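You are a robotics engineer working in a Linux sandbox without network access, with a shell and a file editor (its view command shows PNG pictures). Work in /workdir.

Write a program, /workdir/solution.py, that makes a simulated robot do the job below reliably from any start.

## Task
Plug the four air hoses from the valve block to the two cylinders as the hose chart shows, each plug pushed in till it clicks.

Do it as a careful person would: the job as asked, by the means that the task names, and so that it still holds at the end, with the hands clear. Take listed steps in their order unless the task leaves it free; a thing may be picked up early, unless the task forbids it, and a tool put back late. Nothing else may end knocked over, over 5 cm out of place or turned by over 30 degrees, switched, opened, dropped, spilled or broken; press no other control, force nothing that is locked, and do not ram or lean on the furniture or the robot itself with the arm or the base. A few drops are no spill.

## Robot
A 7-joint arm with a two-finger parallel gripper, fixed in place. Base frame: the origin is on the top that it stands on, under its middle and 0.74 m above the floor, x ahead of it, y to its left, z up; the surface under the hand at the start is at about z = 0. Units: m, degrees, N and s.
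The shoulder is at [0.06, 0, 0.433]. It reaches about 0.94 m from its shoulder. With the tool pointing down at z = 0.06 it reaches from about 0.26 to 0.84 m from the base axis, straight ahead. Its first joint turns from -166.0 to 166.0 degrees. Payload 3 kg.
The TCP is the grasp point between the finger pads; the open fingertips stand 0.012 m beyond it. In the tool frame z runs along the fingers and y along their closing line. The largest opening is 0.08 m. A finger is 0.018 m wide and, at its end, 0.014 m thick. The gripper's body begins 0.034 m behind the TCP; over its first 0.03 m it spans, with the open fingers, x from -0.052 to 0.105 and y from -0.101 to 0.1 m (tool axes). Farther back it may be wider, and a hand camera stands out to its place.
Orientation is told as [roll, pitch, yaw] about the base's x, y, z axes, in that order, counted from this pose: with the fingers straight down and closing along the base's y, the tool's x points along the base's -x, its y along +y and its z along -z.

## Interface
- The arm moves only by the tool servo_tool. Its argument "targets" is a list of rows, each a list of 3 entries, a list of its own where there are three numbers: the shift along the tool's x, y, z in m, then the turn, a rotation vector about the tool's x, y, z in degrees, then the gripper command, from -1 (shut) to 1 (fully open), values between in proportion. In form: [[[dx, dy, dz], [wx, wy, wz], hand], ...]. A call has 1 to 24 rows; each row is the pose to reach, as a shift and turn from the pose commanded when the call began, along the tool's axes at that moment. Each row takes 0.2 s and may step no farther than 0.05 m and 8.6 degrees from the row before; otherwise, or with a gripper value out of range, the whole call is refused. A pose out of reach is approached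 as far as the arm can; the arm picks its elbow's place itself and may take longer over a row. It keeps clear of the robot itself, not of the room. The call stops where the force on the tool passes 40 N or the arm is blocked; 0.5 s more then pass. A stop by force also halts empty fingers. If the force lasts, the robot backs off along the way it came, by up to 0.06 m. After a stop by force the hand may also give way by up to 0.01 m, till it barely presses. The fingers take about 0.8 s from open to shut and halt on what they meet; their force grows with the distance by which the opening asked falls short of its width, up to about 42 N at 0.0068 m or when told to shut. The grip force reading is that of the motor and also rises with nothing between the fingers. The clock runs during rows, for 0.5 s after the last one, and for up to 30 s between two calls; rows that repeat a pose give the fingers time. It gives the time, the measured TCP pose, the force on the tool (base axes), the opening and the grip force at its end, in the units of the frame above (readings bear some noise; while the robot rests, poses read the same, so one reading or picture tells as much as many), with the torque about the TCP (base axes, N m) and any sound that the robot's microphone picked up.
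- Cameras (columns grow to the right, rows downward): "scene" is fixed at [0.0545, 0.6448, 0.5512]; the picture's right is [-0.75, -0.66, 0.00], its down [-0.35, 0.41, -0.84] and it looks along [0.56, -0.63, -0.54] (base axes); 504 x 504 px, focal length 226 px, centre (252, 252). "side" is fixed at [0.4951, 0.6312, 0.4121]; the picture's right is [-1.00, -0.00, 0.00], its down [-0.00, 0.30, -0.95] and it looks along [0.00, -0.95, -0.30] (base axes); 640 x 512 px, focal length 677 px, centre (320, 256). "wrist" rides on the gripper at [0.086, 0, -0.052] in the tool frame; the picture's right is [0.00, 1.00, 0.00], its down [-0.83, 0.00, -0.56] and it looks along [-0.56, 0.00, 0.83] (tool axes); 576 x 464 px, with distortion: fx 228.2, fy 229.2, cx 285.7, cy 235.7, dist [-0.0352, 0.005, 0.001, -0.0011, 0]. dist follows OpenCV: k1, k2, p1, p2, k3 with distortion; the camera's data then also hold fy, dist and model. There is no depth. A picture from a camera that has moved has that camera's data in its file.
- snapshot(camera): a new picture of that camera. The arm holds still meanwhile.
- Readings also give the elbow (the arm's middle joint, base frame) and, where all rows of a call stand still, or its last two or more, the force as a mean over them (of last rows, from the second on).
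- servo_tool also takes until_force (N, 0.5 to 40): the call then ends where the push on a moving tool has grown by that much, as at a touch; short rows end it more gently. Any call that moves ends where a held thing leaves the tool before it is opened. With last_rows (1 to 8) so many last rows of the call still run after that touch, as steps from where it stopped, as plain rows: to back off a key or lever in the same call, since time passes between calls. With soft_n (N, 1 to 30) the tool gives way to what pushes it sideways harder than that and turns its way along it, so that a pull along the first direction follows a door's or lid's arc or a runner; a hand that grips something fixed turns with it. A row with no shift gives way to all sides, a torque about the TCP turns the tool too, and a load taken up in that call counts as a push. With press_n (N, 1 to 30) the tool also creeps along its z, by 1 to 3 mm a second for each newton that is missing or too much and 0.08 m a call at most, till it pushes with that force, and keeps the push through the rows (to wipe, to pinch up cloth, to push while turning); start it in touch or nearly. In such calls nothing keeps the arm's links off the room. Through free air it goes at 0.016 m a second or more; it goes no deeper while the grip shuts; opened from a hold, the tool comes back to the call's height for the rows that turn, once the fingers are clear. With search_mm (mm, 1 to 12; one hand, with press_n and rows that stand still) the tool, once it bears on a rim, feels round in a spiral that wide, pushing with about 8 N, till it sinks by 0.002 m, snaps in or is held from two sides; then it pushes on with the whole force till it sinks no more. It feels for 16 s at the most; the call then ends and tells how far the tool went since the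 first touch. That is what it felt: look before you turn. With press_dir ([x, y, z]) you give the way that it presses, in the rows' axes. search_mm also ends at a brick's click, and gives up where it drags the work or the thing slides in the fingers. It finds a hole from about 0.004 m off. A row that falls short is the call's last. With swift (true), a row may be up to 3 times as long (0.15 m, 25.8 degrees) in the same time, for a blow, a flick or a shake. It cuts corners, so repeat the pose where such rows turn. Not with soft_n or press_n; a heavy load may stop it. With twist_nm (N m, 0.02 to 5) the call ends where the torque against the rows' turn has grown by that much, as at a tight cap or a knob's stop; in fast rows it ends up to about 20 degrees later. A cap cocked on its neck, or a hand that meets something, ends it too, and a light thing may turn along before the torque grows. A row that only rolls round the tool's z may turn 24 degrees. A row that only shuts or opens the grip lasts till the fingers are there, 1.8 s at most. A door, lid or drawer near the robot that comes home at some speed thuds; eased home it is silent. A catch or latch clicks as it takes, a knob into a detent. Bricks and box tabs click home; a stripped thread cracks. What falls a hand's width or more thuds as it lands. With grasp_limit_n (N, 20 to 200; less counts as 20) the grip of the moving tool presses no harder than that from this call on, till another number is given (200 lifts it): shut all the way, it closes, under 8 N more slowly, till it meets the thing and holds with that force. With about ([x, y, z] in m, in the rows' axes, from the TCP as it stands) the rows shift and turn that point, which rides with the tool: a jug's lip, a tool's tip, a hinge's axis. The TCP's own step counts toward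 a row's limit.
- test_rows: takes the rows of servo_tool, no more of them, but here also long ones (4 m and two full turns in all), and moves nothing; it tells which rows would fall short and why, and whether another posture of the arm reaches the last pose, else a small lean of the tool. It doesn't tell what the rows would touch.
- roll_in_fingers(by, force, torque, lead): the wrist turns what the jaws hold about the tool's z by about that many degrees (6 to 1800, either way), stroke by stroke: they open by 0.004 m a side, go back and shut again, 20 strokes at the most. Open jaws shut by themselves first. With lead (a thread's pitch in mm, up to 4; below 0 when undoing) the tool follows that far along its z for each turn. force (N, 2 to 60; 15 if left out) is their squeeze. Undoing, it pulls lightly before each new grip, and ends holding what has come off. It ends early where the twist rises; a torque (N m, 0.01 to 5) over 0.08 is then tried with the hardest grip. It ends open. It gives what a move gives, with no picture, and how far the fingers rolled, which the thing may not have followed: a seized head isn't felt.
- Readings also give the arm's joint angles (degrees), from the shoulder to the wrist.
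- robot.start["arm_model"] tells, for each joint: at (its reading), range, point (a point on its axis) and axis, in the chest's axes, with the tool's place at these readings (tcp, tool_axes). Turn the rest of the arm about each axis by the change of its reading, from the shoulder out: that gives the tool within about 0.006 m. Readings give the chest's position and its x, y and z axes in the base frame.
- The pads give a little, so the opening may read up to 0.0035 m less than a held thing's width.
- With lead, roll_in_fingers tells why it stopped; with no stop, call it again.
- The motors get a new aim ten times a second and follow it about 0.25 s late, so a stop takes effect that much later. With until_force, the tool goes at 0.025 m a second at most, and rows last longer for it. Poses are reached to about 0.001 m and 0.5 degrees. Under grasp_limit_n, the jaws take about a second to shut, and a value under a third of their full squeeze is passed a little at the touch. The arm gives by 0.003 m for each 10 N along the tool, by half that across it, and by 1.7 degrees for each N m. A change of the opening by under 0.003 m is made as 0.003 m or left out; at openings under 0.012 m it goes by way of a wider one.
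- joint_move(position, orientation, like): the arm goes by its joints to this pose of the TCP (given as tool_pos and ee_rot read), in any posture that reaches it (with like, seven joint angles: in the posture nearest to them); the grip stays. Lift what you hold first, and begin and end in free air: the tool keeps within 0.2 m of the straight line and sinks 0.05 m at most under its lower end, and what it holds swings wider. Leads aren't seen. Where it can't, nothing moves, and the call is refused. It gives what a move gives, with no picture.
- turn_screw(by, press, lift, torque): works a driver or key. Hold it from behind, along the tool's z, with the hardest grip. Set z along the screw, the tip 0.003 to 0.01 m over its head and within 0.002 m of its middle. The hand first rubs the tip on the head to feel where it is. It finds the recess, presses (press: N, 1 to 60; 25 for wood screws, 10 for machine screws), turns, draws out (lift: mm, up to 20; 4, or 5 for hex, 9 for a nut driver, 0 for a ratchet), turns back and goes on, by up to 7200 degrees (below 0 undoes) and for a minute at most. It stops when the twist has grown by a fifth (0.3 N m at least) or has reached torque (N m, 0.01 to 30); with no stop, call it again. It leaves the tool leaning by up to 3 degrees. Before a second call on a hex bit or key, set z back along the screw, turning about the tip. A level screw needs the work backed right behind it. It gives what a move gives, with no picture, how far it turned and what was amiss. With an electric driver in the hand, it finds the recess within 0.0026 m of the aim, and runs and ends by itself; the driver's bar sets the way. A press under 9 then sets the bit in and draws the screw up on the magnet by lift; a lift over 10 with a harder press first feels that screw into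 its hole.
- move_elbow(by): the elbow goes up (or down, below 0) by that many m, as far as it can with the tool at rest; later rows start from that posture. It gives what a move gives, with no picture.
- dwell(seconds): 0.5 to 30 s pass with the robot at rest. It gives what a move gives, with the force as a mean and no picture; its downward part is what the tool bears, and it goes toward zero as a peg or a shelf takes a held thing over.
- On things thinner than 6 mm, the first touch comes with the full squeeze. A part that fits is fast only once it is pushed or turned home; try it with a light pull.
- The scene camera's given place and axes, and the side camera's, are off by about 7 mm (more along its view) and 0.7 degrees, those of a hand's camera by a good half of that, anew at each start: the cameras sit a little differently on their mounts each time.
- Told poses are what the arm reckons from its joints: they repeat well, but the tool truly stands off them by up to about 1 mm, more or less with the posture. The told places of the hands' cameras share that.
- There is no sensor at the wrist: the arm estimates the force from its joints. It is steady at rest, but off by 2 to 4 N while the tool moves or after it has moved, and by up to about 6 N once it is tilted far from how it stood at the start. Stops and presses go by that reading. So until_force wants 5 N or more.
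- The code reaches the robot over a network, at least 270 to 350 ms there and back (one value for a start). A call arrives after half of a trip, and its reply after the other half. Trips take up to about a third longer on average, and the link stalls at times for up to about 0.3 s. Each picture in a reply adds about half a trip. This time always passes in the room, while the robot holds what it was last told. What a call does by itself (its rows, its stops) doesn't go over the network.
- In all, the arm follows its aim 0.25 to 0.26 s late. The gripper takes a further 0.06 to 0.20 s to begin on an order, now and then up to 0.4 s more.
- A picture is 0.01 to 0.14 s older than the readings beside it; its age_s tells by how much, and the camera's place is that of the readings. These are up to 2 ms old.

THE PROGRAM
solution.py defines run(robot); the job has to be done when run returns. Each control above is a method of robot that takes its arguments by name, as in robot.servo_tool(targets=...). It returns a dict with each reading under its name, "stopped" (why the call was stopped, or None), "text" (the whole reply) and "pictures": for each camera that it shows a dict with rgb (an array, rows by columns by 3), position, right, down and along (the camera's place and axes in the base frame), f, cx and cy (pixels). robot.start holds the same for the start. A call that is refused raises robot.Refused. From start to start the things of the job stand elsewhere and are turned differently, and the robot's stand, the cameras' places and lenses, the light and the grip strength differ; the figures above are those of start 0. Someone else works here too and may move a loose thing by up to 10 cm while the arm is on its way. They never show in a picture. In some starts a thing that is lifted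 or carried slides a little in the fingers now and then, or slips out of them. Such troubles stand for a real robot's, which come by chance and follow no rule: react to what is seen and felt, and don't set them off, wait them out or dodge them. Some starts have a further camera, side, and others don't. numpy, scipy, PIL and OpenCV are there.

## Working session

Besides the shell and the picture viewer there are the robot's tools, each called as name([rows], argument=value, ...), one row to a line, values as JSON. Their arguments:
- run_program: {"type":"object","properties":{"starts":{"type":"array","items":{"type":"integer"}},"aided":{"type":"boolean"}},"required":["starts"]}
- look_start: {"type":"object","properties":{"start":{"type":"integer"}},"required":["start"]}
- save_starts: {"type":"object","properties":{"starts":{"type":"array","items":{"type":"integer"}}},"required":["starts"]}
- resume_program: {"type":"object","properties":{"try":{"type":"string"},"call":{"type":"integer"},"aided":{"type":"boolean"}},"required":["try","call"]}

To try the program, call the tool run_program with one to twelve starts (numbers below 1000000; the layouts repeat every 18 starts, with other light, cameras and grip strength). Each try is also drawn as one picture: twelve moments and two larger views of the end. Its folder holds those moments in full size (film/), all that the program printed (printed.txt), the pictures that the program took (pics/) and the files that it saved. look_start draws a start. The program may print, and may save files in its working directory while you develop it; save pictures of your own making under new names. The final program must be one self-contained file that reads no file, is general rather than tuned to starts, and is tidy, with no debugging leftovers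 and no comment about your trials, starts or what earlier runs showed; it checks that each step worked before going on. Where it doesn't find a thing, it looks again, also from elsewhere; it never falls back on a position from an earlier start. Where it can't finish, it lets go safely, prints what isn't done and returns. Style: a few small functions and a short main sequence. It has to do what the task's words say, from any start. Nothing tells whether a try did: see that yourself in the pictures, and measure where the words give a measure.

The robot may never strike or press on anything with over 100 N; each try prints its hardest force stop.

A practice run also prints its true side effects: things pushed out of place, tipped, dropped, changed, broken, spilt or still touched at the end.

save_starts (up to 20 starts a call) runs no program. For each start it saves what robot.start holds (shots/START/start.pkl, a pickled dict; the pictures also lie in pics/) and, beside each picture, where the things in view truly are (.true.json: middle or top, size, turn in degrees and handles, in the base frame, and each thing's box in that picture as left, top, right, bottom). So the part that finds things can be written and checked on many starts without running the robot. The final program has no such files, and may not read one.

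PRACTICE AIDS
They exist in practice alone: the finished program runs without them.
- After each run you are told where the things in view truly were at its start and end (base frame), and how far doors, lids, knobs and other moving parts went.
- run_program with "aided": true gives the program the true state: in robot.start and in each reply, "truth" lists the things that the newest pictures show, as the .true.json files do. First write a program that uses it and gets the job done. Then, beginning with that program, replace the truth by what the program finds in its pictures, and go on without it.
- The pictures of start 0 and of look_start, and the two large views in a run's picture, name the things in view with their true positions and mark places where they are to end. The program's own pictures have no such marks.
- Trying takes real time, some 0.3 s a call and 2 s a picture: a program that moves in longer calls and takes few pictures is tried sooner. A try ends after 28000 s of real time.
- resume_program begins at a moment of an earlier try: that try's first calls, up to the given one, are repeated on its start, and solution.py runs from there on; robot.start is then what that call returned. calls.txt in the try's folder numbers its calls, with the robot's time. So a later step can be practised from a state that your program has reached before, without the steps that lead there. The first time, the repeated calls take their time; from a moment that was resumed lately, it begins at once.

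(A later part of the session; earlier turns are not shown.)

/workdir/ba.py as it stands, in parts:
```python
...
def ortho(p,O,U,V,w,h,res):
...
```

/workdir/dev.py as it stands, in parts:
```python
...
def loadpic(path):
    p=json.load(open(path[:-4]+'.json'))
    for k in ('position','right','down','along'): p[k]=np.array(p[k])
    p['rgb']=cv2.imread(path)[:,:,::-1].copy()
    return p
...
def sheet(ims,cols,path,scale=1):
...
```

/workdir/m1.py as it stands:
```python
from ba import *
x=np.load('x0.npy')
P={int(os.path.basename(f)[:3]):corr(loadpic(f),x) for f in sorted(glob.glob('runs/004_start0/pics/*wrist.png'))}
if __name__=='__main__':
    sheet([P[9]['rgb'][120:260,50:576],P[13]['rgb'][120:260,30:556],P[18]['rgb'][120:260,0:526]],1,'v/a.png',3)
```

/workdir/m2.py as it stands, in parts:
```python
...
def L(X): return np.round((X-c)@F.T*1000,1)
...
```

View /workdir/v/a.png

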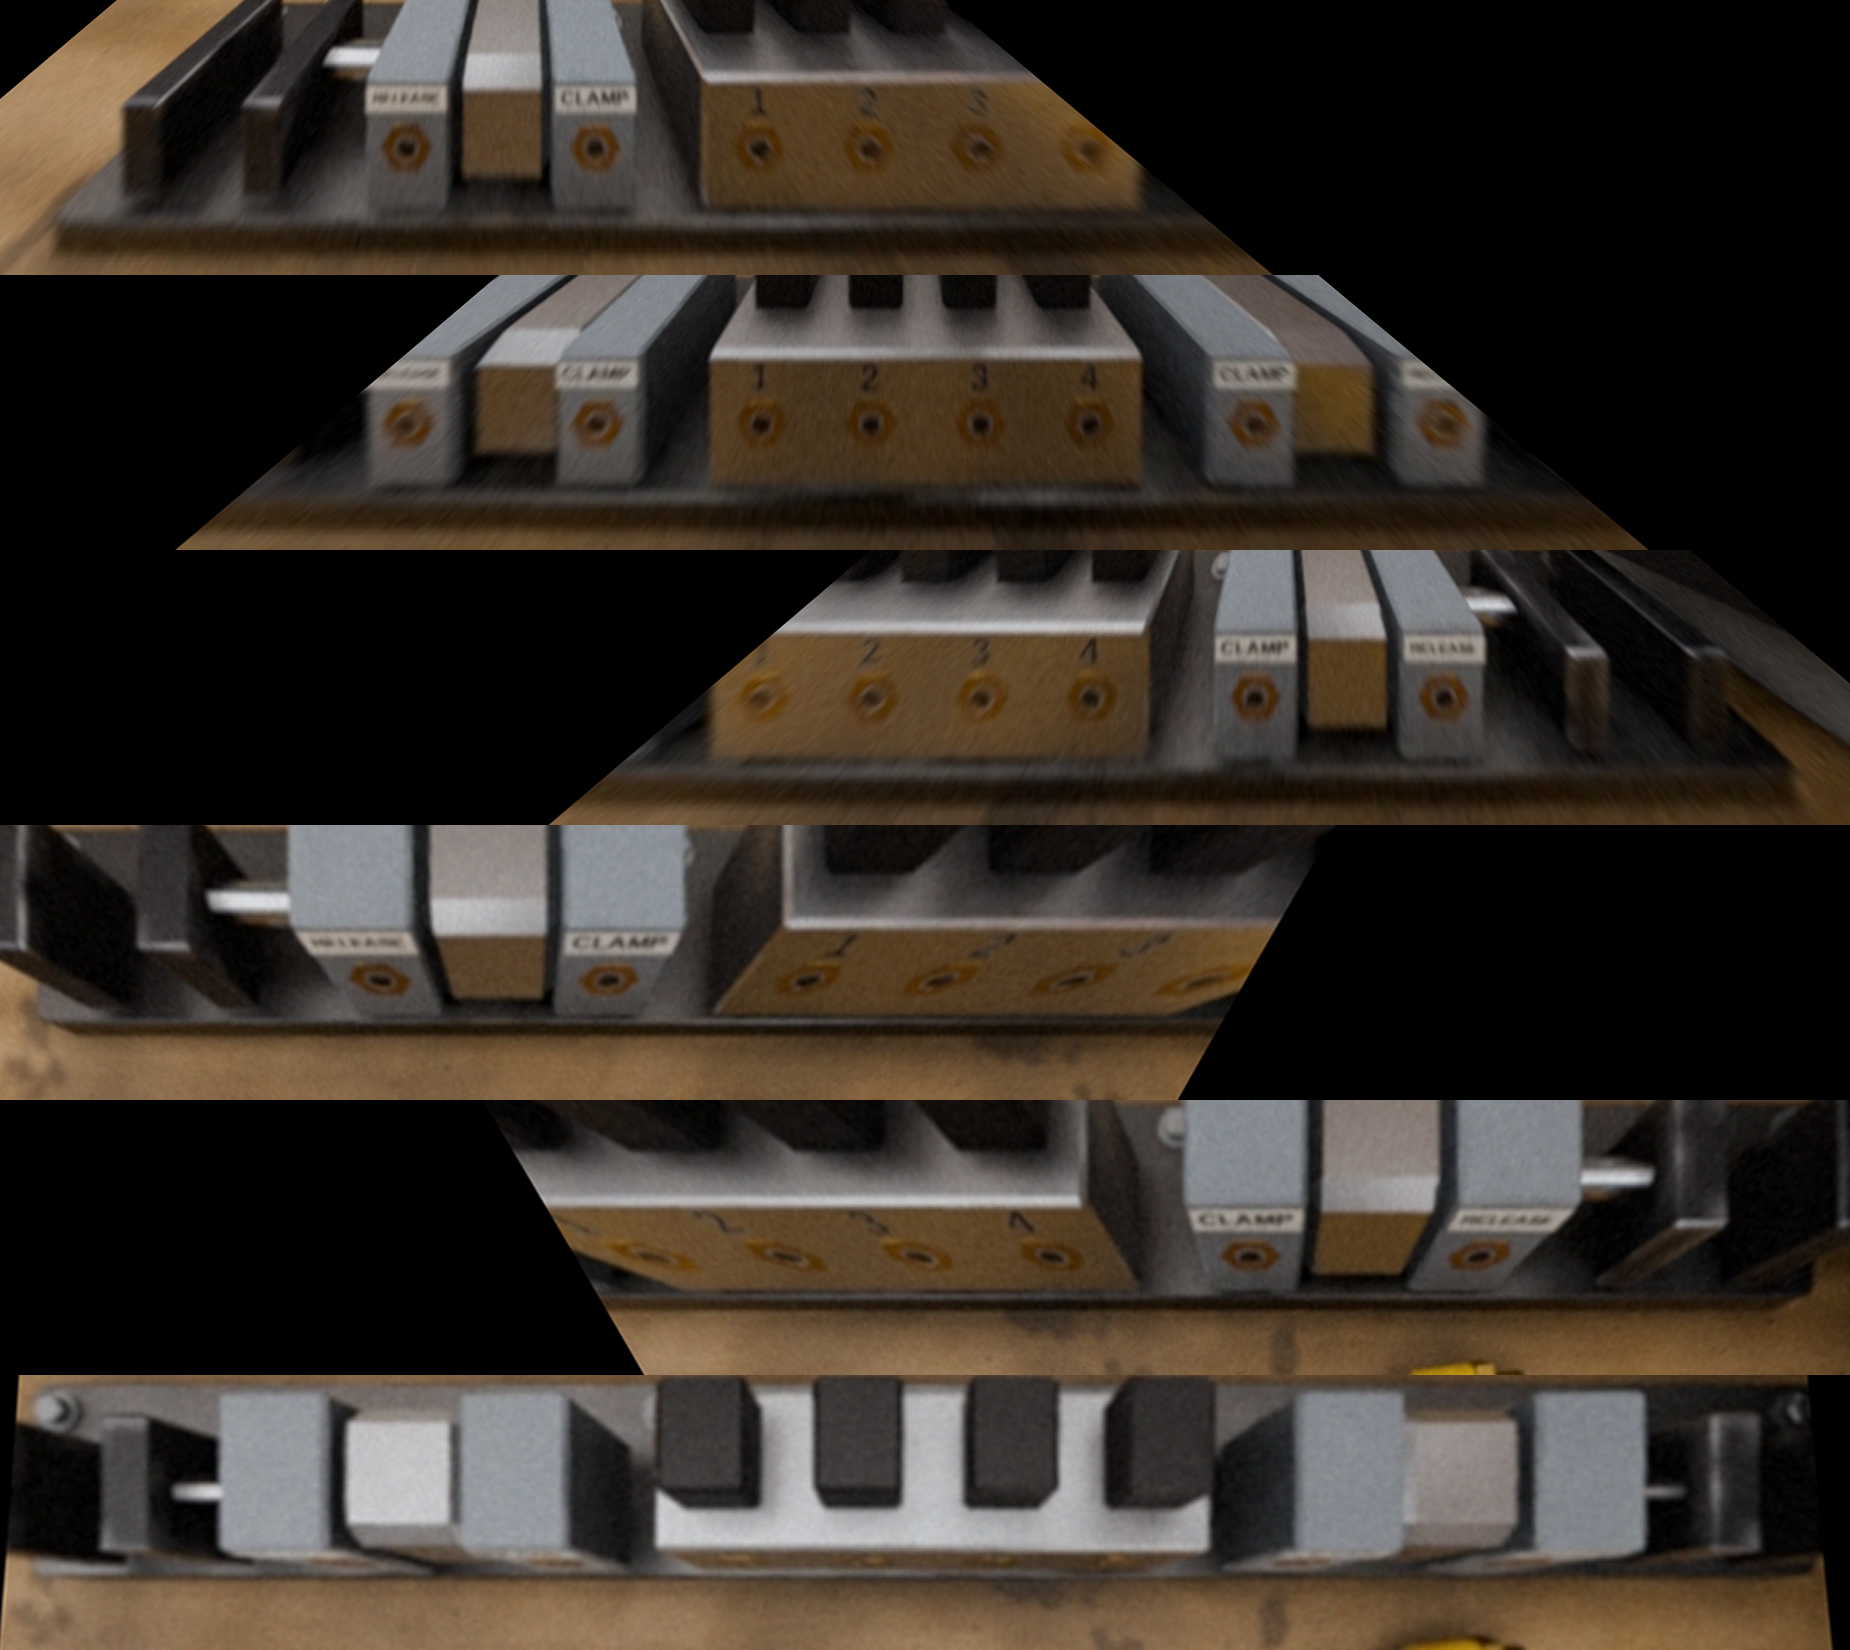

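```bash
cd /workdir; cat > m3.py <<'EOF'
from m2 import *
ims=[]
for k,cen,cor in [(20,[0.347,-0.143,0.008],[0.361,-0.16,0.008]),(11,[0.618,-0.415,0.008],[0.6,-0.401,0.008]),(18,[0.262,-0.142,0.008],[0.281,-0.156,0.008]),(30,[0.582,-0.314,0.008],[0.567,-0.297,0.008]),(30,[0.685,-0.307,0.008],[0.67,-0.29,0.008]),(25,[0.347,-0.143,0.008],[0.361,-0.16,0.008])]:
    cen=np.array(cen);d=cen-cor;d/=np.linalg.norm(d);e=np.cross(d,[0,0,1.])
    im=ortho(P[k],cen-0.04*d-0.02*e,d,e,0.08,0.04,0.0002)
    for t in range(0,81,5): cv2.line(im,(t*5,0),(t*5,14 if t%10==0 else 7),(255,255,255),1)
    for t in range(0,41,5): cv2.line(im,(0,t*5),(14 if t%10==0 else 7,t*5),(255,255,255),1)
    ims.append(im)
sheet(ims,3,'v/a.png')
print(L(onz(P[4],[[200,311],[500,313]],0)))
EOF
python3 m3.py
```

```text
[[-156.   296.4    0. ]
 [ 380.5  298.2    0. ]]
```

View /workdir/v/a.png

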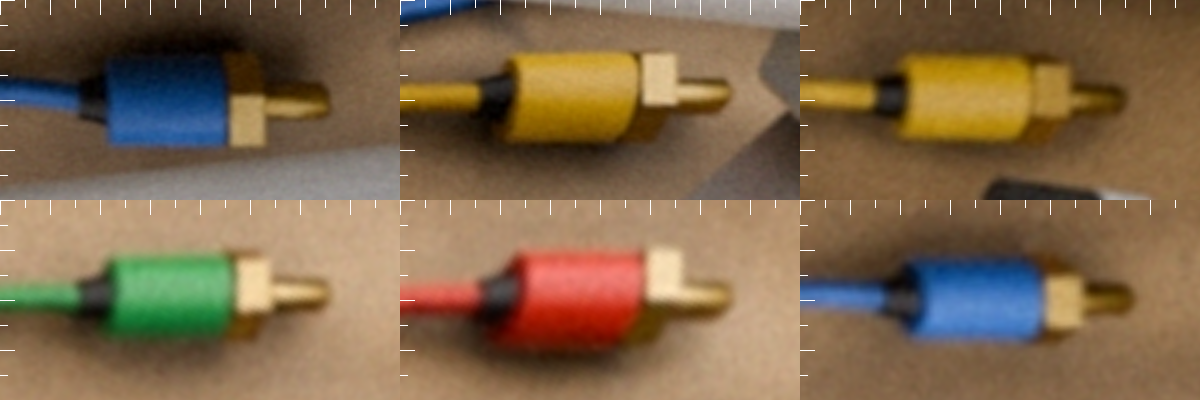

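```bash
cd /workdir; cat > exp.py <<'EOF'
import numpy as np, time
from scipy.spatial.transform import Rotation as Rot
R0=np.diag([-1.,1,-1]);Z=np.array([0,0,1.])
def pose(r): return np.array(r['tool_pos'],float), Rot.from_euler('xyz',r['ee_rot'],degrees=True).as_matrix()@R0
def hv(h): return np.array([np.cos(np.radians(h)),np.sin(np.radians(h)),0])
def hd(v): return np.degrees(np.arctan2(v[1],v[0]))
def frame(h,lean):
    l=np.radians(lean);d=hv(h)
    x=np.cos(l)*d+np.sin(l)*Z;z=np.sin(l)*d-np.cos(l)*Z
    return np.c_[x,np.cross(z,x),z]
def G(w): return float(np.clip(w/0.04-1,-1,1))
class A:
    def __init__(s,robot,C,h,heading=None):
        s.robot=robot;s.r=robot.start;s.g=G(s.r['width']) if s.r['grip_force']<10 else -1
        s.C=np.array(C);s.n=hv(h);s.u=hv(h+90);s.F=np.array([s.u,s.n,Z]);s.hin=h+180
        s.h=hd(pose(s.r)[1][:,0])%360 if heading is None else heading
    def W(s,u,n,z): return s.C+np.array([u,n,z])@s.F
    def L(s,p): return np.round((np.array(p)-s.C)@s.F.T*1000,1)
    def log(s,tag=''):
        r=s.r;print(tag,r['time'],s.L(r['tool_pos']),r['ee_rot'],'F',np.round(s.F@r['wrist_force'],1),'w',r['width'],r['grip_force'],'q',[round(a) for a in r['joint angles']],r['stopped'] or '',{k:v for k,v in r.items() if k not in ('time','tool_pos','ee_rot','wrist_force','torque','width','grip_force','joint angles','elbow','chest position','chest axes','text','stopped','pictures','truth') and 'joints allow' not in k} or '')
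    def go(s,p,h=None,lean=None,w=None,step=0.04,turn=7,hold=0,tag='',**kw):
        if w is not None: s.g=G(w)
        p0,Rr=pose(s.r);l0=np.degrees(np.arcsin(Rr[2,0]));h0=hd(Rr[:,0]);h0=s.h+(h0-s.h+180)%360-180
        if h is None: h=s.h
        if lean is None: lean=s.lean
        p=np.array(p)
        n=max(1,int(np.ceil(max(np.linalg.norm(p-p0)/step,np.hypot(h-h0,lean-l0)/turn))))
        path=[(p0+(p-p0)*k/n,frame(h0+(h-h0)*k/n,l0+(lean-l0)*k/n)) for k in range(1,n+1)]
        path+=[path[-1]]*hold
        s.h=h;s.lean=lean
        while path:
            p0,Rr=pose(s.r)
            rows=[[list(Rr.T@(q-p0)),list(np.degrees(Rot.from_matrix(Rr.T@R).as_rotvec())),s.g] for q,R in path[:20]];path=path[20:]
            s.r=s.robot.servo_tool(targets=rows,**kw);s.log(tag)
            if s.r['stopped']: break
        return s.r
    def grip(s,w,**kw):
        s.g=G(w);s.r=s.robot.servo_tool(targets=[[[0,0,0],[0,0,0],s.g]]*2,**kw);s.log('grip')
    def p(s): return pose(s.r)[0]
    def snap(s,*cams):
        T={}
        for c in cams or ('wrist','side'):
            q=s.robot.snapshot(camera=c)
            for t in q.get('truth',[]): T[(t['name'],tuple(t['centre']))]=t
        s.T=list(T.values());return q
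    def plugs(s,col):
        hs=[t for t in s.T if t['name']==col+' air hose'];o=[]
        for t in s.T:
            if t['name']==col+' hose plug':
                c=np.array(t['centre']);e=min((np.array(k) for k in hs[0]['corners']),key=lambda k:np.linalg.norm(k-c));d=(c-e)/np.linalg.norm(c-e)
                o.append((c-0.007*d,d));print('  plug',col,s.L(o[-1][0]),np.round(s.F@d,2),'tilt',t['tilt'],'yaw',t['yaw'])
        return sorted(o,key=lambda a:s.u@a[0])
    def near(s,h): # heading within the wrist range
        az=hd(s.p());return az+225+(h-az-225+180)%360-180
    def pick(s,c,d,lean=20,w=0.03,**kw):
        h=hd(d);az=hd(c);h=az+225+(h-az-225+180)%360-180;d=hv(h)
        p=c-0.003*d;p[2]=0.0155
        s.go(p+0.10*Z,h,lean,w=w);s.snap('wrist')
        s.go(p+0.02*Z);s.go(p,step=0.01);s.grip(0,**kw);s.snap()
        s.go(p+0.09*Z,step=0.02);s.snap()
EOF
cat > solution.py <<'EOF'
import sys;sys.path.insert(0,'/workdir')
from exp import *
def run(robot):
    a=A(robot,[0.38947,-0.31789,0],45)
    a.go(a.W(0,0.2,0.34),180,0);a.go(a.W(0,0.2,0.3),225,30);a.snap()
    for k,u in ((0,0.066),(-1,0.2075)):
        c,d=a.plugs('green')[k]
        a.pick(c,d)
        a.go(a.W(u,0.10,0.10),225,20,step=0.02)
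        a.go(a.W(u,0.042,0.048),step=0.02);a.snap();a.plugs('green')
        for n in np.arange(0.038,0.012,-0.002):
            r=a.go(a.W(u,n,0.048),hold=2)
            if abs(a.n@r['wrist_force'])>28 or r['stopped']: break
        a.snap();a.plugs('green')
        a.grip(0.028)
        a.go(a.p()+0.08*Z,step=0.02);a.go(a.W(0,0.2,0.3),225,30);a.snap();a.plugs('green')
EOF
```

```text
(no output)
```

run_program(starts=[0], aided=true)

```text
start 0: the program ran to its end; ended at 97 s after 70 calls; force stops 1, the hardest at 40 N; side effects: none; picture: runs/005_start0/film.png
truly, at the start (base frame, m): blue air hose middle [0.507, -0.298, 0.003]; blue hose plug middle [0.688, -0.429, 0.008], turned -37.0 degrees; blue hose plug middle [0.347, -0.143, 0.008], turned -61.0 degrees; red air hose middle [0.539, -0.138, 0.003]; red hose plug middle [0.685, -0.307, 0.008], turned -53.0 degrees; red hose plug middle [0.392, 0.032, 0.008], turned -58.0 degrees; green air hose middle [0.423, -0.157, 0.003]; green hose plug middle [0.582, -0.314, 0.008], turned -64.0 degrees; green hose plug middle [0.256, -0.009, 0.008], turned -36.0 degrees; yellow air hose middle [0.44, -0.278, 0.003]; yellow hose plug middle [0.618, -0.415, 0.008], turned -51.0 degrees; yellow hose plug middle [0.262, -0.142, 0.008], turned -45.0 degrees; hose chart middle [0.257, -0.529, 0.133], turned 135.0 degrees
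truly, at the end (base frame, m): blue air hose middle [0.507, -0.298, 0.003]; blue hose plug middle [0.688, -0.429, 0.008], turned -37.0 degrees; blue hose plug middle [0.347, -0.143, 0.008], turned -61.0 degrees; red air hose middle [0.539, -0.138, 0.003]; red hose plug middle [0.685, -0.307, 0.008], turned -53.0 degrees; red hose plug middle [0.392, 0.032, 0.008], turned -58.0 degrees; green air hose middle [0.378, -0.13, 0.02]; green hose plug middle [0.35, -0.264, 0.04], turned 150.0 degrees; green hose plug middle [0.25, -0.163, 0.04], turned -111.0 degrees; yellow air hose middle [0.44, -0.278, 0.003]; yellow hose plug middle [0.618, -0.415, 0.008], turned -51.0 degrees; yellow hose plug middle [0.262, -0.142, 0.008], turned -45.0 degrees
 19.8, 44.9] F [-0.1  3.1 -4.4] w 0.0171 42.4 q [46, 53, -35, 155, 99, 19, -129]  {'mean force': [2.29, 1.96, -4.31], 'stops so far': '1, the hardest at 40 N'}
 77.3 [207.6  30.4  47.3] [0.3, 20.0, 44.9] F [ 1.5  4.2 -4.4] w 0.0171 42.1 q [45, 54, -35, 155, 98, 19, -129]  {'mean force': [2.09, 4.44, -4.79], 'stops so far': '1, the hardest at 40 N'}
 78.8 [207.9  29.7  47.1] [0.0, 20.0, 45.2] F [ 2.8  7.5 -7.8] w 0.0171 42.0 q [46, 54, -35, 155, 100, 19, -130]  {'mean force': [3.28, 7.21, -7.8], 'stops so far': '1, the hardest at 40 N'}
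 80.2 [207.7  26.3  47.7] [-0.3, 19.8, 44.9] F [ 3.5  6.4 -8.4] w 0.0171 42.0 q [45, 54, -35, 155, 101, 19, -131]  {'mean force': [1.15, 8.0, -9.24], 'stops so far': '1, the hardest at 40 N'}
 81.7 [207.6  25.3  48. ] [0.2, 19.8, 44.9] F [ 6.6 13.3 -7.2] w 0.0171 42.5 q [45, 54, -35, 155, 100, 19, -131]  {'mean force': [4.33, 14.26, -7.56], 'stops so far': '1, the hardest at 40 N'}
 83.2 [207.7  24.8  48.2] [0.3, 19.6, 45.1] F [  8.1  17.  -10.8] w 0.0171 42.0 q [45, 54, -35, 155, 100, 20, -132]  {'mean force': [6.24, 17.8, -10.79], 'stops so far': '1, the hardest at 40 N'}
 84.6 [207.8  20.3  47.9] [-0.4, 20.3, 44.8] F [ 7.6 19.7 -6.5] w 0.0171 41.7 q [45, 55, -35, 155, 102, 19, -132]  {'mean force': [8.72, 19.3, -6.59], 'heard': 'snap', 'stops so far': '1, the hardest at 40 N'}
 86.1 [207.9  20.2  48. ] [0.0, 19.9, 45.1] F [ 9.3 25.2 -8.5] w 0.0171 41.6 q [45, 54, -35, 155, 102, 20, -133]  {'mean force': [11.14, 24.44, -8.4], 'stops so far': '1, the hardest at 40 N'}
 87.6 [208.   19.2  47.8] [0.3, 19.5, 45.3] F [12.1 34.3 -6.8] w 0.0171 42.1 q [45, 54, -36, 155, 102, 20, -134]  {'mean force': [15.43, 32.48, -6.88], 'stops so far': '1, the hardest at 40 N'}
  plug green [66.2 17.2 40. ] [-0.03 -1.    0.  ] tilt 90 yaw 150.0
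  plug green [208.1  17.9  41. ] [-0. -1.  0.] tilt 89 yaw -115.0
grip 91.0 [208.   19.2  47.8] [0.3, 19.7, 45.3] F [ 1.3 -0.4 -1.4] w 0.0283 0.0 q [45, 54, -35, 155, 102, 20, -134]  {'mean force': [-1.26, 0.88, -1.43], 'stops so far': '1, the hardest at 40 N'}
 92.7 [206.5   7.3 131. ] [-0.5, 21.1, 44.9] F [ 1.3 -1.7 -3.4] w 0.0283 0.1 q [57, 38, -53, 168, 75, 16, -116]  {'stops so far': '1, the hardest at 40 N'}
 95.3 [ -1.6 200.1 299. ] [0.2, 30.3, 44.8] F [ 0.6 -2.8 -3. ] w 0.0283 0.1 q [62, 56, -82, 123, 31, 67, -84]  {'stops so far': '1, the hardest at 40 N'}
  plug green [66.2 17.2 40. ] [-0.03 -1.    0.  ] tilt 90 yaw 150.0
  plug green [208.1  17.9  40.3] [-0.   -1.   -0.04] tilt 89 yaw -111.0
```

```bash
cd /workdir; sed -e "s/, 'stops so far[^}]*//" -e "s/'mean force'/m/" runs/005_start0/printed.txt | cut -c1-200 | head -62; python3 -c "
from dev import *
fs=sorted(glob.glob('runs/005_start0/pics/*.png'));print([os.path.basename(f) for f in fs])
"
```

```text
 2.5 [-2.000e-01  2.006e+02  3.405e+02] [-0.1, 0.2, 0.0] F [-1.2 -2.8 -1.9] w 0.0801 0.1 q [-40, -1, 19, 134, 0, 47, -20]  
 5.0 [ -0.5 199.1 299.8] [-0.1, 29.6, 45.1] F [ 2.2 -2.6 -2.2] w 0.0801 0.1 q [-36, 13, 24, 123, -32, 67, -38]  
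  plug green [-126.4  139.3    8. ] [-1.   -0.06  0.  ] tilt 90 yaw -64.0
  plug green [305.8 124.9   8. ] [ 0.99 -0.12  0.  ] tilt 90 yaw -36.0
 9.6 [-122.9  138.9  115.1] [0.1, 20.0, 131.6] F [ 0.4  0.6 -1.3] w 0.0302 0.0 q [-52, 41, 16, 117, -76, 13, -100]  
 11.6 [-122.7  139.8   35.2] [0.1, 20.1, 131.4] F [ 0.2 -0.9  0.7] w 0.0302 0.1 q [-46, 53, 9, 107, -88, 9, -87]  
 12.9 [-123.3  139.2   16.6] [0.1, 20.1, 131.4] F [ 1.2 -3.3 -0.3] w 0.0302 0.0 q [-45, 56, 8, 105, -90, 9, -84]  
grip 14.5 [-123.3  139.2   16.2] [0.1, 20.1, 131.4] F [ 0.7 -3.3 -0.3] w 0.0171 42.2 q [-45, 56, 8, 105, -90, 9, -84]  {m: [-2.77, -1.76, -0.32]}
 17.5 [-124.   138.7  105.9] [0.0, 19.8, 131.3] F [ 1.5 -1.9 -1.4] w 0.0171 42.4 q [-51, 42, 15, 116, -77, 13, -99]  
 21.9 [ 66.2 100.8  99.6] [0.0, 19.9, 45.0] F [-0.5 -1.1 -2.5] w 0.0171 41.9 q [-41, 27, 11, 142, -57, 29, -21]  
 23.6 [66.2 41.  48.1] [0.0, 19.9, 45.2] F [ 0.9  0.5 -2.7] w 0.0171 42.0 q [-41, 35, 2, 139, -70, 22, -16]  
  plug green [66.5 37.7 40. ] [ 0.03 -1.    0.  ] tilt 90 yaw 109.0
  plug green [330.5 120.5   8. ] [ 0.71 -0.71  0.  ] tilt 90 yaw 62.0
  plug green [66.  38.4 40. ] [ 0. -1.  0.] tilt 90 yaw 108.0
 26.1 [65.7 38.8 48.3] [0.0, 19.9, 44.7] F [-1.1  0.8 -0.3] w 0.0171 42.3 q [-41, 35, 2, 139, -70, 22, -16]  {m: [1.55, -0.16, -0.95]}
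 27.7 [65.8 36.  47.8] [0.0, 20.2, 45.0] F [-0.8 -1.8 -0.8] w 0.0171 41.9 q [-41, 35, 1, 139, -70, 22, -16]  {m: [-0.88, -1.82, -0.86]}
 29.1 [66.  33.8 47.9] [0.0, 20.2, 45.0] F [-0.6 -1.6 -0.9] w 0.0171 42.2 q [-41, 35, 1, 139, -70, 22, -16]  {m: [-0.75, -1.51, -0.87]}
 30.6 [65.9 32.2 48.2] [0.0, 19.7, 45.0] F [-0.1  0.3 -0.7] w 0.0171 41.6 q [-41, 35, 1, 139, -71, 22, -16]  {m: [0.05, -0.09, -0.62]}
 32.0 [66.3 31.1 48. ] [0.0, 20.1, 45.1] F [ 1.4  2.  -2.8] w 0.0171 42.3 q [-41, 35, 1, 139, -71, 22, -16]  {m: [0.45, 2.33, -2.84]}
 33.6 [66.  28.4 48. ] [0.1, 20.1, 45.0] F [ 3.3  3.7 -2.3] w 0.0171 42.2 q [-41, 35, 1, 139, -71, 22, -16]  {m: [0.36, 4.99, -2.42]}
 35.0 [66.4 27.1 48.2] [-0.1, 19.8, 45.3] F [ 1.7  7.1 -3. ] w 0.0171 42.2 q [-41, 35, 0, 140, -72, 21, -16]  {m: [3.65, 6.13, -2.86]}
 36.5 [66.2 26.2 48.3] [0.0, 19.8, 45.0] F [ 3.5 10.6 -3.3] w 0.0171 42.1 q [-42, 35, 0, 140, -71, 21, -16]  {m: [4.94, 10.08, -3.32]}
 38.0 [66.4 24.7 48.4] [-0.1, 19.7, 45.1] F [ 3.  17.3 -1.2] w 0.0171 41.6 q [-42, 35, 0, 140, -72, 21, -16]  {m: [9.93, 14.43, -1.21]}
 39.4 [65.9 20.7 48.1] [0.0, 19.9, 45.1] F [ 4.9 18.5 -3.2] w 0.0171 42.2 q [-42, 35, 0, 140, -72, 21, -16]  {m: [9.71, 16.64, -2.88], 'heard': 'snap'}
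 40.9 [65.9 20.7 48.1] [0.0, 19.9, 45.1] F [ 5.4 24.  -3. ] w 0.0171 41.4 q [-42, 35, 0, 140, -72, 21, -16]  {m: [13.23, 20.95, -2.95]}
 42.4 [66.1 18.9 48.1] [0.1, 19.5, 45.1] F [ 4.  32.7 -3.3] w 0.0171 42.0 q [-42, 35, 0, 140, -72, 20, -16]  {m: [19.98, 25.89, -3.41]}
  plug green [66.  17.2 40. ] [-0. -1.  0.] tilt 90 yaw 135.0
  plug green [330.7 120.7   8. ] [ 0.68 -0.74  0.  ] tilt 90 yaw 63.0
grip 45.7 [66.2 19.  48.1] [0.1, 19.6, 45.1] F [ 1.5 -0.5 -2.9] w 0.028 0.1 q [-42, 35, 0, 140, -72, 20, -17]  {m: [-1.14, 0.75, -2.79]}
 46.9 [65.4 12.  59.1] [0.1, 20.1, 44.8] F [ 0.4 -1.1 -4.6] w 0.028 0.1 q [-43, 33, 0, 141, -70, 21, -18] stopped in row 2: the force on the tool passed its limit at 40 N (the readings are from after 
 49.4 [  0.6 201.8 299.1] [-0.1, 30.2, 44.7] F [ 1.1 -3.3 -3.6] w 0.028 0.0 q [-31, 13, 20, 123, -32, 67, -38]  {'stops so far': '1, the hardest at 40 N'}
  plug green [66.  17.2 40. ] [-0. -1.  0.] tilt 90 yaw 137.0
  plug green [330.7 120.7   8. ] [ 0.68 -0.74  0.  ] tilt 90 yaw 63.0
  plug green [66.  17.2 40. ] [-0. -1.  0.] tilt 90 yaw 137.0
  plug green [330.7 120.7   8. ] [ 0.68 -0.74  0.  ] tilt 90 yaw 63.0
 56.0 [328.1 120.7 115.8] [0.0, 20.0, 2.8] F [-0.1 -0.6 -3.4] w 0.0311 0.0 q [86, 30, -58, 171, 71, 35, -48]  {'stops so far': '1, the hardest at 40 N'}
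 58.1 [329.  123.5  35.4] [0.0, 20.0, 2.4] F [ 2.1 -3.3 -2.4] w 0.0311 0.0 q [69, 48, -35, 159, 94, 38, -63]  {'stops so far': '1, the hardest at 40 N'}
 59.4 [328.6 122.4  15. ] [0.0, 20.0, 2.5] F [ 0.7 -1.4 -2.9] w 0.0311 0.0 q [67, 52, -32, 156, 97, 38, -65]  {'stops so far': '1, the hardest at 40 N'}
grip 60.8 [328.5 122.3  15.1] [0.0, 20.0, 2.4] F [ 0.8 -1.2 -2.9] w 0.0171 42.0 q [67, 52, -32, 156, 97, 38, -65]  {m: [-1.41, -0.39, -2.86]}
 63.8 [328.6 123.3 106. ] [0.0, 20.0, 2.5] F [ 2.9 -0.9 -4.4] w 0.0171 42.1 q [82, 31, -53, 169, 74, 35, -50]  {'stops so far': '1, the hardest at 40 N'}
 67.1 [206.6 100.1  99.2] [0.1, 19.9, 44.9] F [ 4.4 -0.4 -2.3] w 0.0171 42.2 q [63, 43, -48, 160, 70, 23, -98]  {'stops so far': '1, the hardest at 40 N'}
 68.8 [208.4  41.9  48.1] [0.1, 19.9, 45.3] F [ 0.7 -0.3 -3.1] w 0.0171 42.1 q [46, 53, -34, 155, 96, 18, -126]  {'stops so far': '1, the hardest at 40 N'}
  plug green [66.2 17.2 40. ] [-0.03 -1.    0.  ] tilt 90 yaw 144.0
  plug green [207.9  39.1  42. ] [ 0.03 -1.    0.  ] tilt 90 yaw 31.0
 71.3 [207.2  37.7  48.3] [0.1, 20.0, 44.9] F [ 1.6 -0.3 -3. ] w 0.0171 41.9 q [46, 53, -35, 155, 97, 19, -127]  {m: [-1.42, 0.87, -3.0]}
 72.8 [207.5  36.3  48.2] [-0.4, 20.0, 44.7] F [ 1.3  0.2 -3. ] w 0.0171 41.8 q [46, 53, -35, 155, 98, 18, -128]  {m: [-1.07, 1.08, -2.92]}
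 74.3 [207.4  34.4  48.1] [0.1, 20.0, 45.4] F [ 0.5  1.1 -3.3] w 0.0171 42.0 q [46, 53, -35, 155, 98, 19, -129]  {m: [0.4, 1.06, -3.42]}
 75.9 [207.7  32.7  47.5] [0.1, 19.8, 44.9] F [-0.1  3.1 -4.4] w 0.0171 42.4 q [46, 53, -35, 155, 99, 19, -129]  {m: [2.29, 1.96, -4.31]}
 77.3 [207.6  30.4  47.3] [0.3, 20.0, 44.9] F [ 1.5  4.2 -4.4] w 0.0171 42.1 q [45, 54, -35, 155, 98, 19, -129]  {m: [2.09, 4.44, -4.79]}
 78.8 [207.9  29.7  47.1] [0.0, 20.0, 45.2] F [ 2.8  7.5 -7.8] w 0.0171 42.0 q [46, 54, -35, 155, 100, 19, -130]  {m: [3.28, 7.21, -7.8]}
 80.2 [207.7  26.3  47.7] [-0.3, 19.8, 44.9] F [ 3.5  6.4 -8.4] w 0.0171 42.0 q [45, 54, -35, 155, 101, 19, -131]  {m: [1.15, 8.0, -9.24]}
 81.7 [207.6  25.3  48. ] [0.2, 19.8, 44.9] F [ 6.6 13.3 -7.2] w 0.0171 42.5 q [45, 54, -35, 155, 100, 19, -131]  {m: [4.33, 14.26, -7.56]}
 83.2 [207.7  24.8  48.2] [0.3, 19.6, 45.1] F [  8.1  17.  -10.8] w 0.0171 42.0 q [45, 54, -35, 155, 100, 20, -132]  {m: [6.24, 17.8, -10.79]}
 84.6 [207.8  20.3  47.9] [-0.4, 20.3, 44.8] F [ 7.6 19.7 -6.5] w 0.0171 41.7 q [45, 55, -35, 155, 102, 19, -132]  {m: [8.72, 19.3, -6.59], 'heard': 'snap'}
 86.1 [207.9  20.2  48. ] [0.0, 19.9, 45.1] F [ 9.3 25.2 -8.5] w 0.0171 41.6 q [45, 54, -35, 155, 102, 20, -133]  {m: [11.14, 24.44, -8.4]}
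 87.6 [208.   19.2  47.8] [0.3, 19.5, 45.3] F [12.1 34.3 -6.8] w 0.0171 42.1 q [45, 54, -36, 155, 102, 20, -134]  {m: [15.43, 32.48, -6.88]}
  plug green [66.2 17.2 40. ] [-0.03 -1.    0.  ] tilt 90 yaw 150.0
  plug green [208.1  17.9  41. ] [-0. -1.  0.] tilt 89 yaw -115.0
grip 91.0 [208.   19.2  47.8] [0.3, 19.7, 45.3] F [ 1.3 -0.4 -1.4] w 0.0283 0.0 q [45, 54, -35, 155, 102, 20, -134]  {m: [-1.26, 0.88, -1.43]}
 92.7 [206.5   7.3 131. ] [-0.5, 21.1, 44.9] F [ 1.3 -1.7 -3.4] w 0.0283 0.1 q [57, 38, -53, 168, 75, 16, -116]  {'stops so far': '1, the hardest at 40 N'}
 95.3 [ -1.6 200.1 299. ] [0.2, 30.3, 44.8] F [ 0.6 -2.8 -3. ] w 0.0283 0.1 q [62, 56, -82, 123, 31, 67, -84]  {'stops so far': '1, the hardest at 40 N'}
  plug green [66.2 17.2 40. ] [-0.03 -1.    0.  ] tilt 90 yaw 150.0
['000_scene.png', '000_side.png', '000_wrist.png', '003_wrist.png', '005_side.png', '007_wrist.png', '012_wrist.png', '013_side.png', '016_wrist.png', '017_side.png', '021_wrist.png', '022_side.png', '038_wrist.png', '039_side.png', '044_wrist.png', '045_side.png', '048_wrist.png', '052_wrist.png', '054_side.png', '056_wrist.png', '057_side.png', '061_wrist.png', '062_side.png', '078_wrist.png', '079_side.png', '084_wrist.png', '085_side.png']
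```

View /workdir/runs/005_start0/film.png

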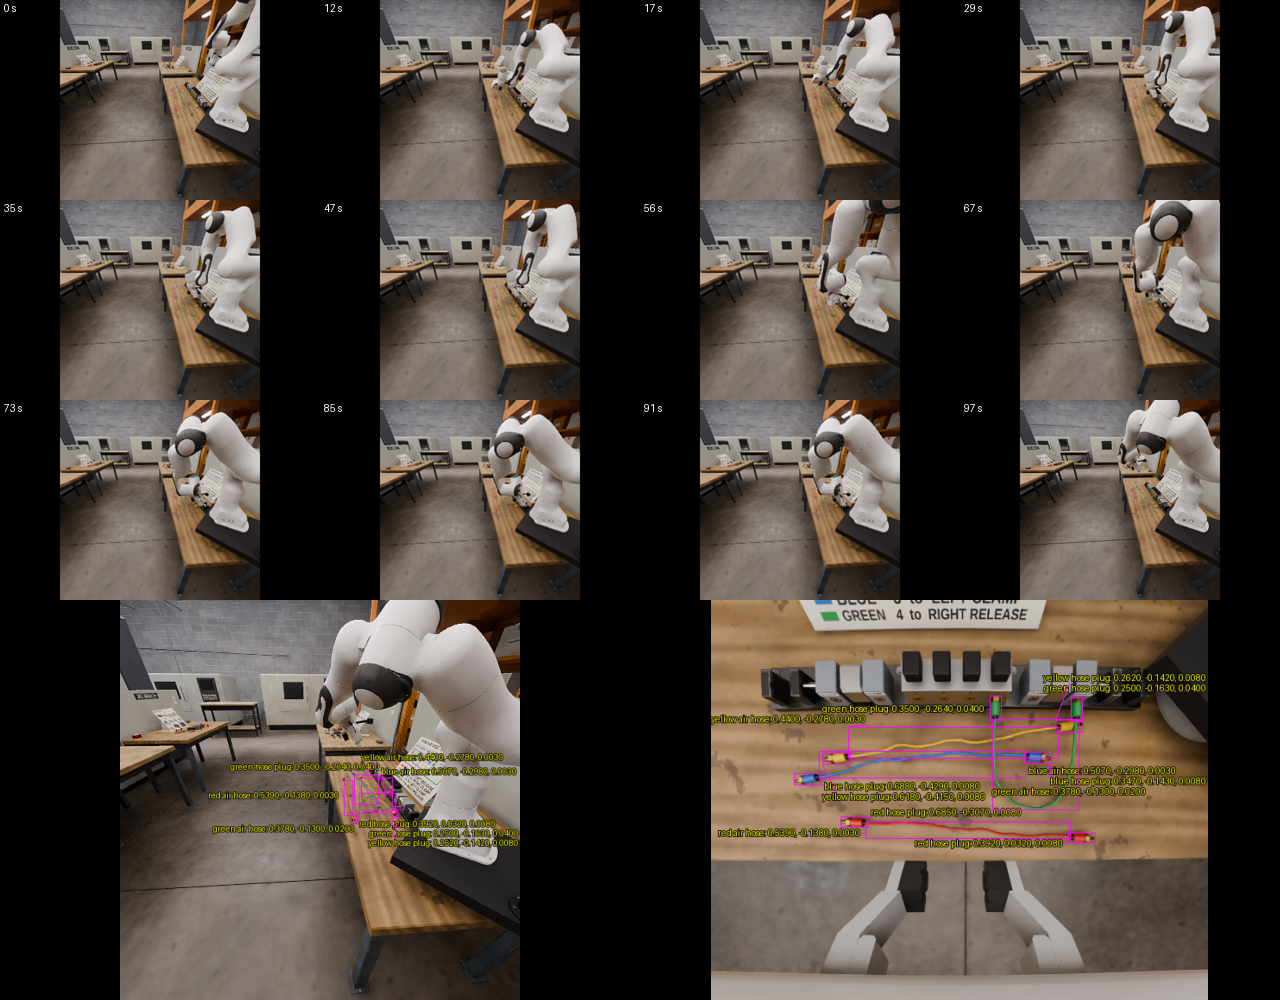

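```bash
cd /workdir; python3 -c "
from dev import *
L=lambda k:loadpic('runs/005_start0/pics/'+k+'.png')['rgb']
sheet([L(k) for k in ['007_wrist','012_wrist','016_wrist','021_wrist','038_wrist','044_wrist','013_side','022_side','085_side']],3,'v/a.png')
"
```

```text
(no output)
```

View /workdir/v/a.png

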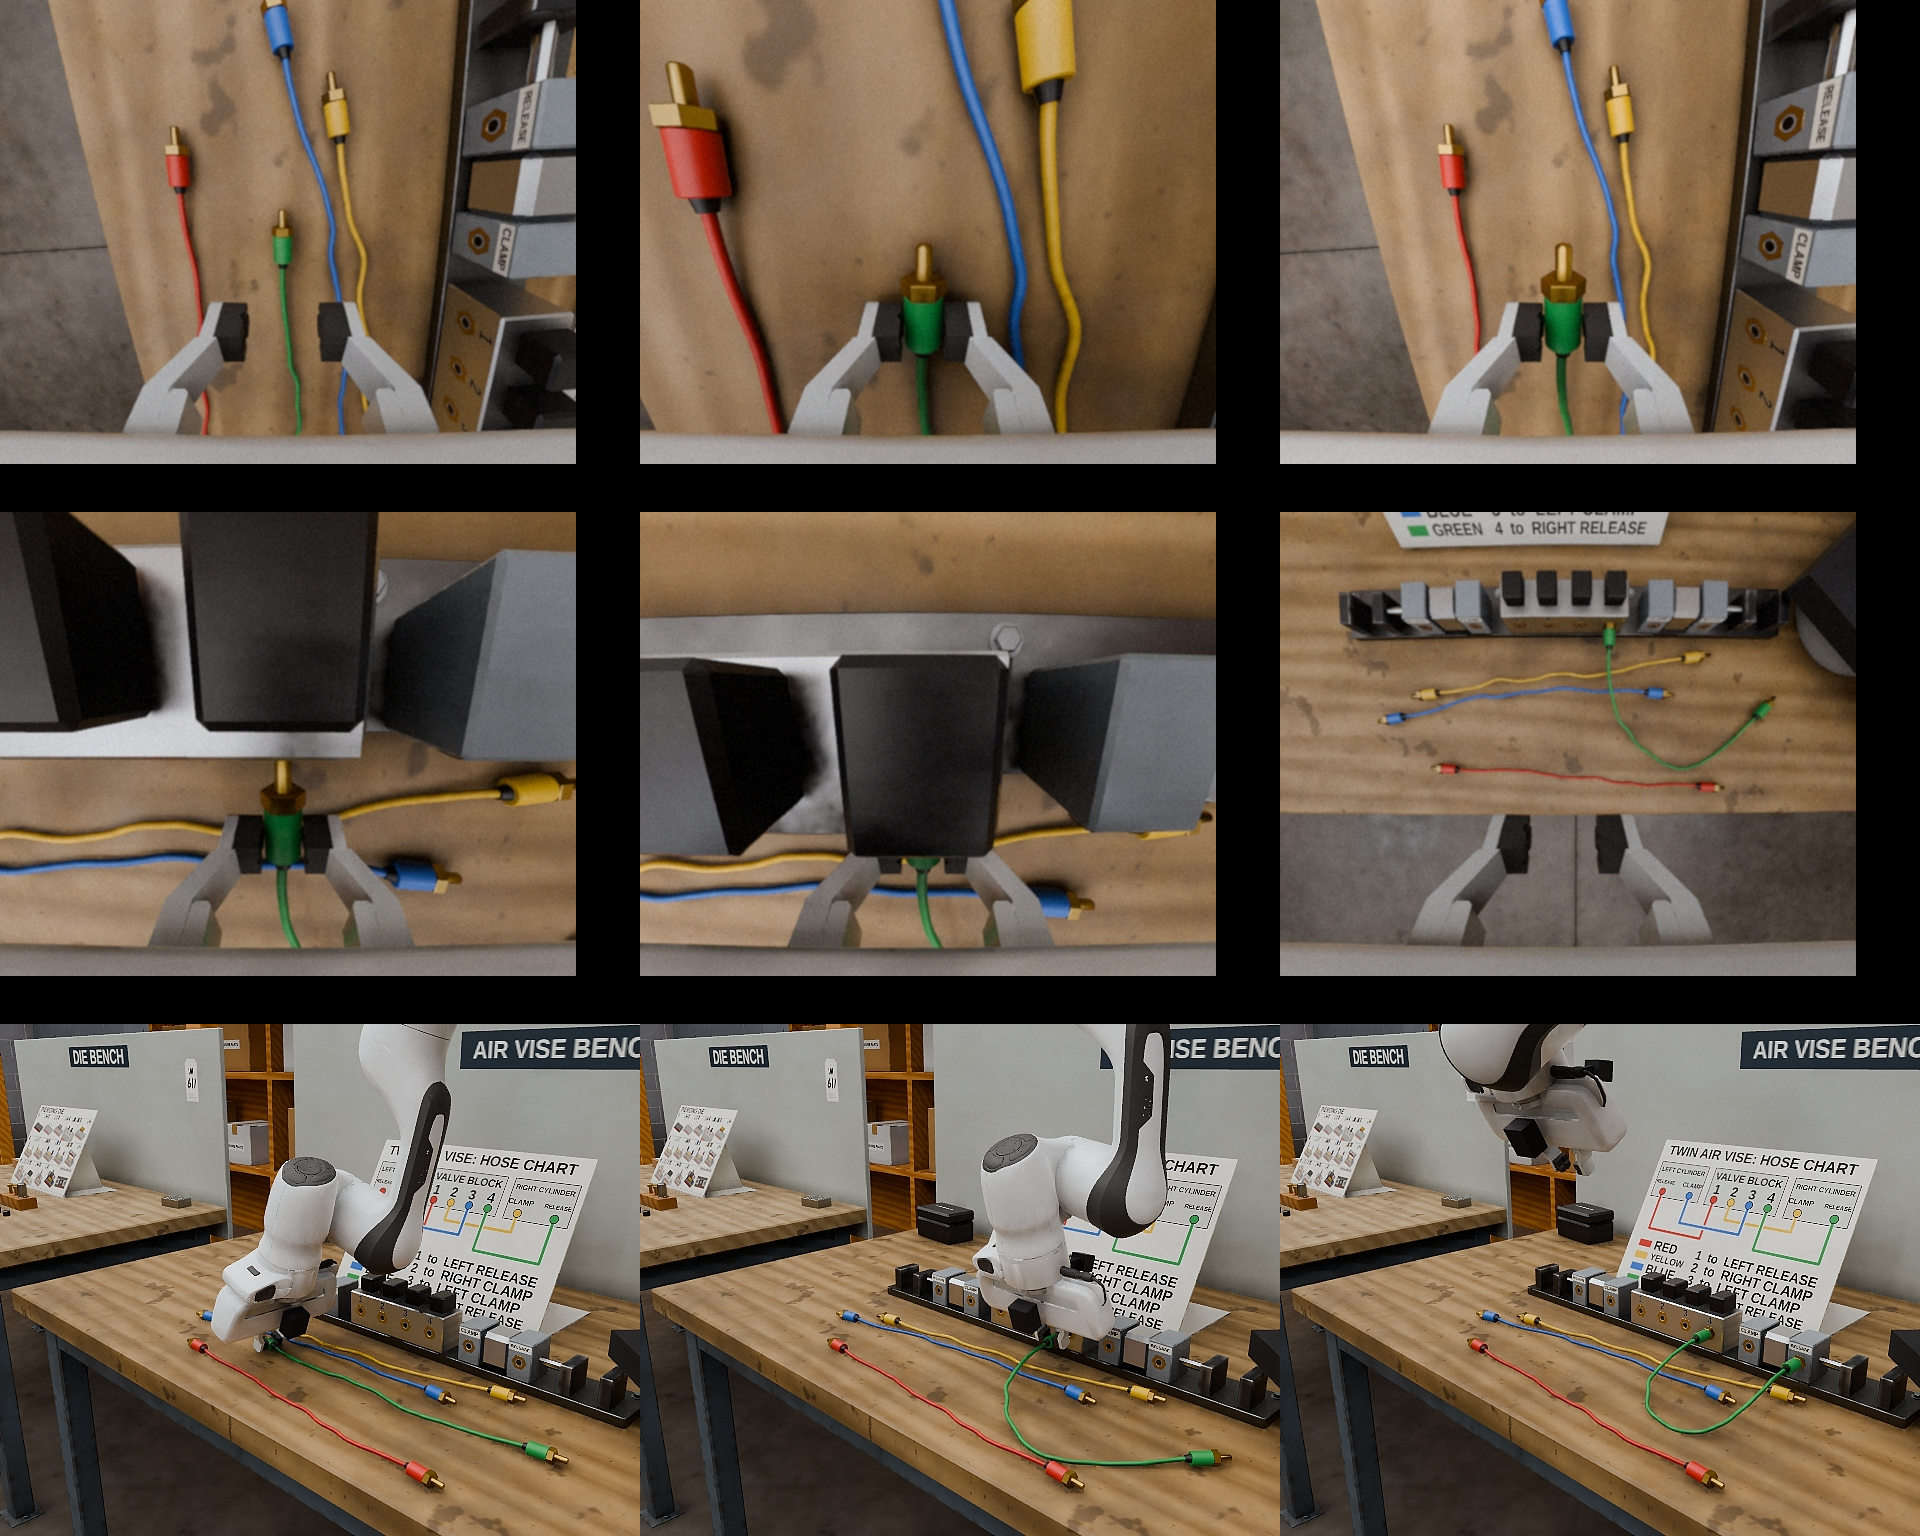

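```bash
cd /workdir; python3 - <<'EOF'
s=open('exp.py').read()
a=s.index("    def go(");b=s.index("    def grip(")
s=s[:a]+'''    def sync(s): s.cp,s.cR=pose(s.r)
    def go(s,p,h=None,lean=None,w=None,step=0.04,turn=7,hold=0,tag='',**kw):
        if w is not None: s.g=G(w)
        p0,Rr=s.cp,s.cR;l0=np.degrees(np.arcsin(Rr[2,0]));h0=hd(Rr[:,0]);h0=s.h+(h0-s.h+180)%360-180
        if h is None: h=s.h
        if lean is None: lean=s.lean
        p=np.array(p)
        n=max(1,int(np.ceil(max(np.linalg.norm(p-p0)/step,np.hypot(h-h0,lean-l0)/turn))))
        path=[(p0+(p-p0)*k/n,frame(h0+(h-h0)*k/n,l0+(lean-l0)*k/n)) for k in range(1,n+1)]
        path+=[path[-1]]*hold
        s.h=h;s.lean=lean
        while path:
            p0,Rr=s.cp,s.cR
            rows=[[list(Rr.T@(q-p0)),list(np.degrees(Rot.from_matrix(Rr.T@R).as_rotvec())),s.g] for q,R in path[:24]];s.cp,s.cR=path[:24][-1];path=path[24:]
            s.r=s.robot.servo_tool(targets=rows,**kw)
            q,R=pose(s.r);s.log(tag+' e%s %.1f'%(np.round(s.F@(q-s.cp)*1000,1),np.degrees(Rot.from_matrix(R.T@s.cR).magnitude())))
            if s.r['stopped'] or 'press_n' in kw: s.sync();break
        return s.r
'''+s[b:]
s=s.replace("    def W(s","        s.sync()\n    def W(s").replace("'joints allow' not in k","'joints allow' not in k and k not in ('stops so far','mean force')")
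open('exp.py','w').write(s)
EOF
cat > solution.py <<'EOF'
import sys;sys.path.insert(0,'/workdir')
from exp import *
def run(robot):
    a=A(robot,[0.38947,-0.31789,0],45)
    a.go(a.W(0,0.2,0.34),180,0);a.go(a.W(0,0.2,0.3),225,30);a.snap()
    # body size: touch the bare top
    for lean in (20,45,60):
        a.go(a.W(-0.05,0.17,0.12),225,lean,w=0.0)
        a.go(a.W(-0.05,0.165,0.05),step=0.02)
        a.go(a.W(-0.05,0.165,0.008),until_force=6,tag='touch');a.snap('side')
    a.go(a.W(0,0.2,0.3),225,30);a.snap()
    # lengthwise pinch
    for k,e in ((-1,0.004),(0,0.005)):
        c,d=a.plugs('yellow')[k]
        h=hd(d)+90
        if hv(h)@a.n>0: h+=180
        h=225+(h-225+180)%360-180
        p=c+0.0035*d-(e+0.012)*frame(h,30)[:,2]
        a.go(p+0.09*Z+0.02*a.n,h,30,w=0.046);a.go(p+0.02*Z,step=0.02);a.go(p,step=0.005,hold=1);a.snap()
        a.grip(0,grasp_limit_n=20);a.snap()
        a.go(p+0.04*Z+0.02*a.n,step=0.01);a.snap();a.plugs('yellow')
        p=a.W(a.L(p)[0]/1000,0.17,p[2])
        a.go(p+0.03*Z,step=0.02);a.go(p+0.001*Z,step=0.01);a.snap();a.plugs('yellow');a.grip(0.05)
        a.go(p+0.05*Z)
        a.go(a.W(0,0.2,0.3),225,30);a.snap();a.plugs('yellow')
EOF
```

```text
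(no output)
```

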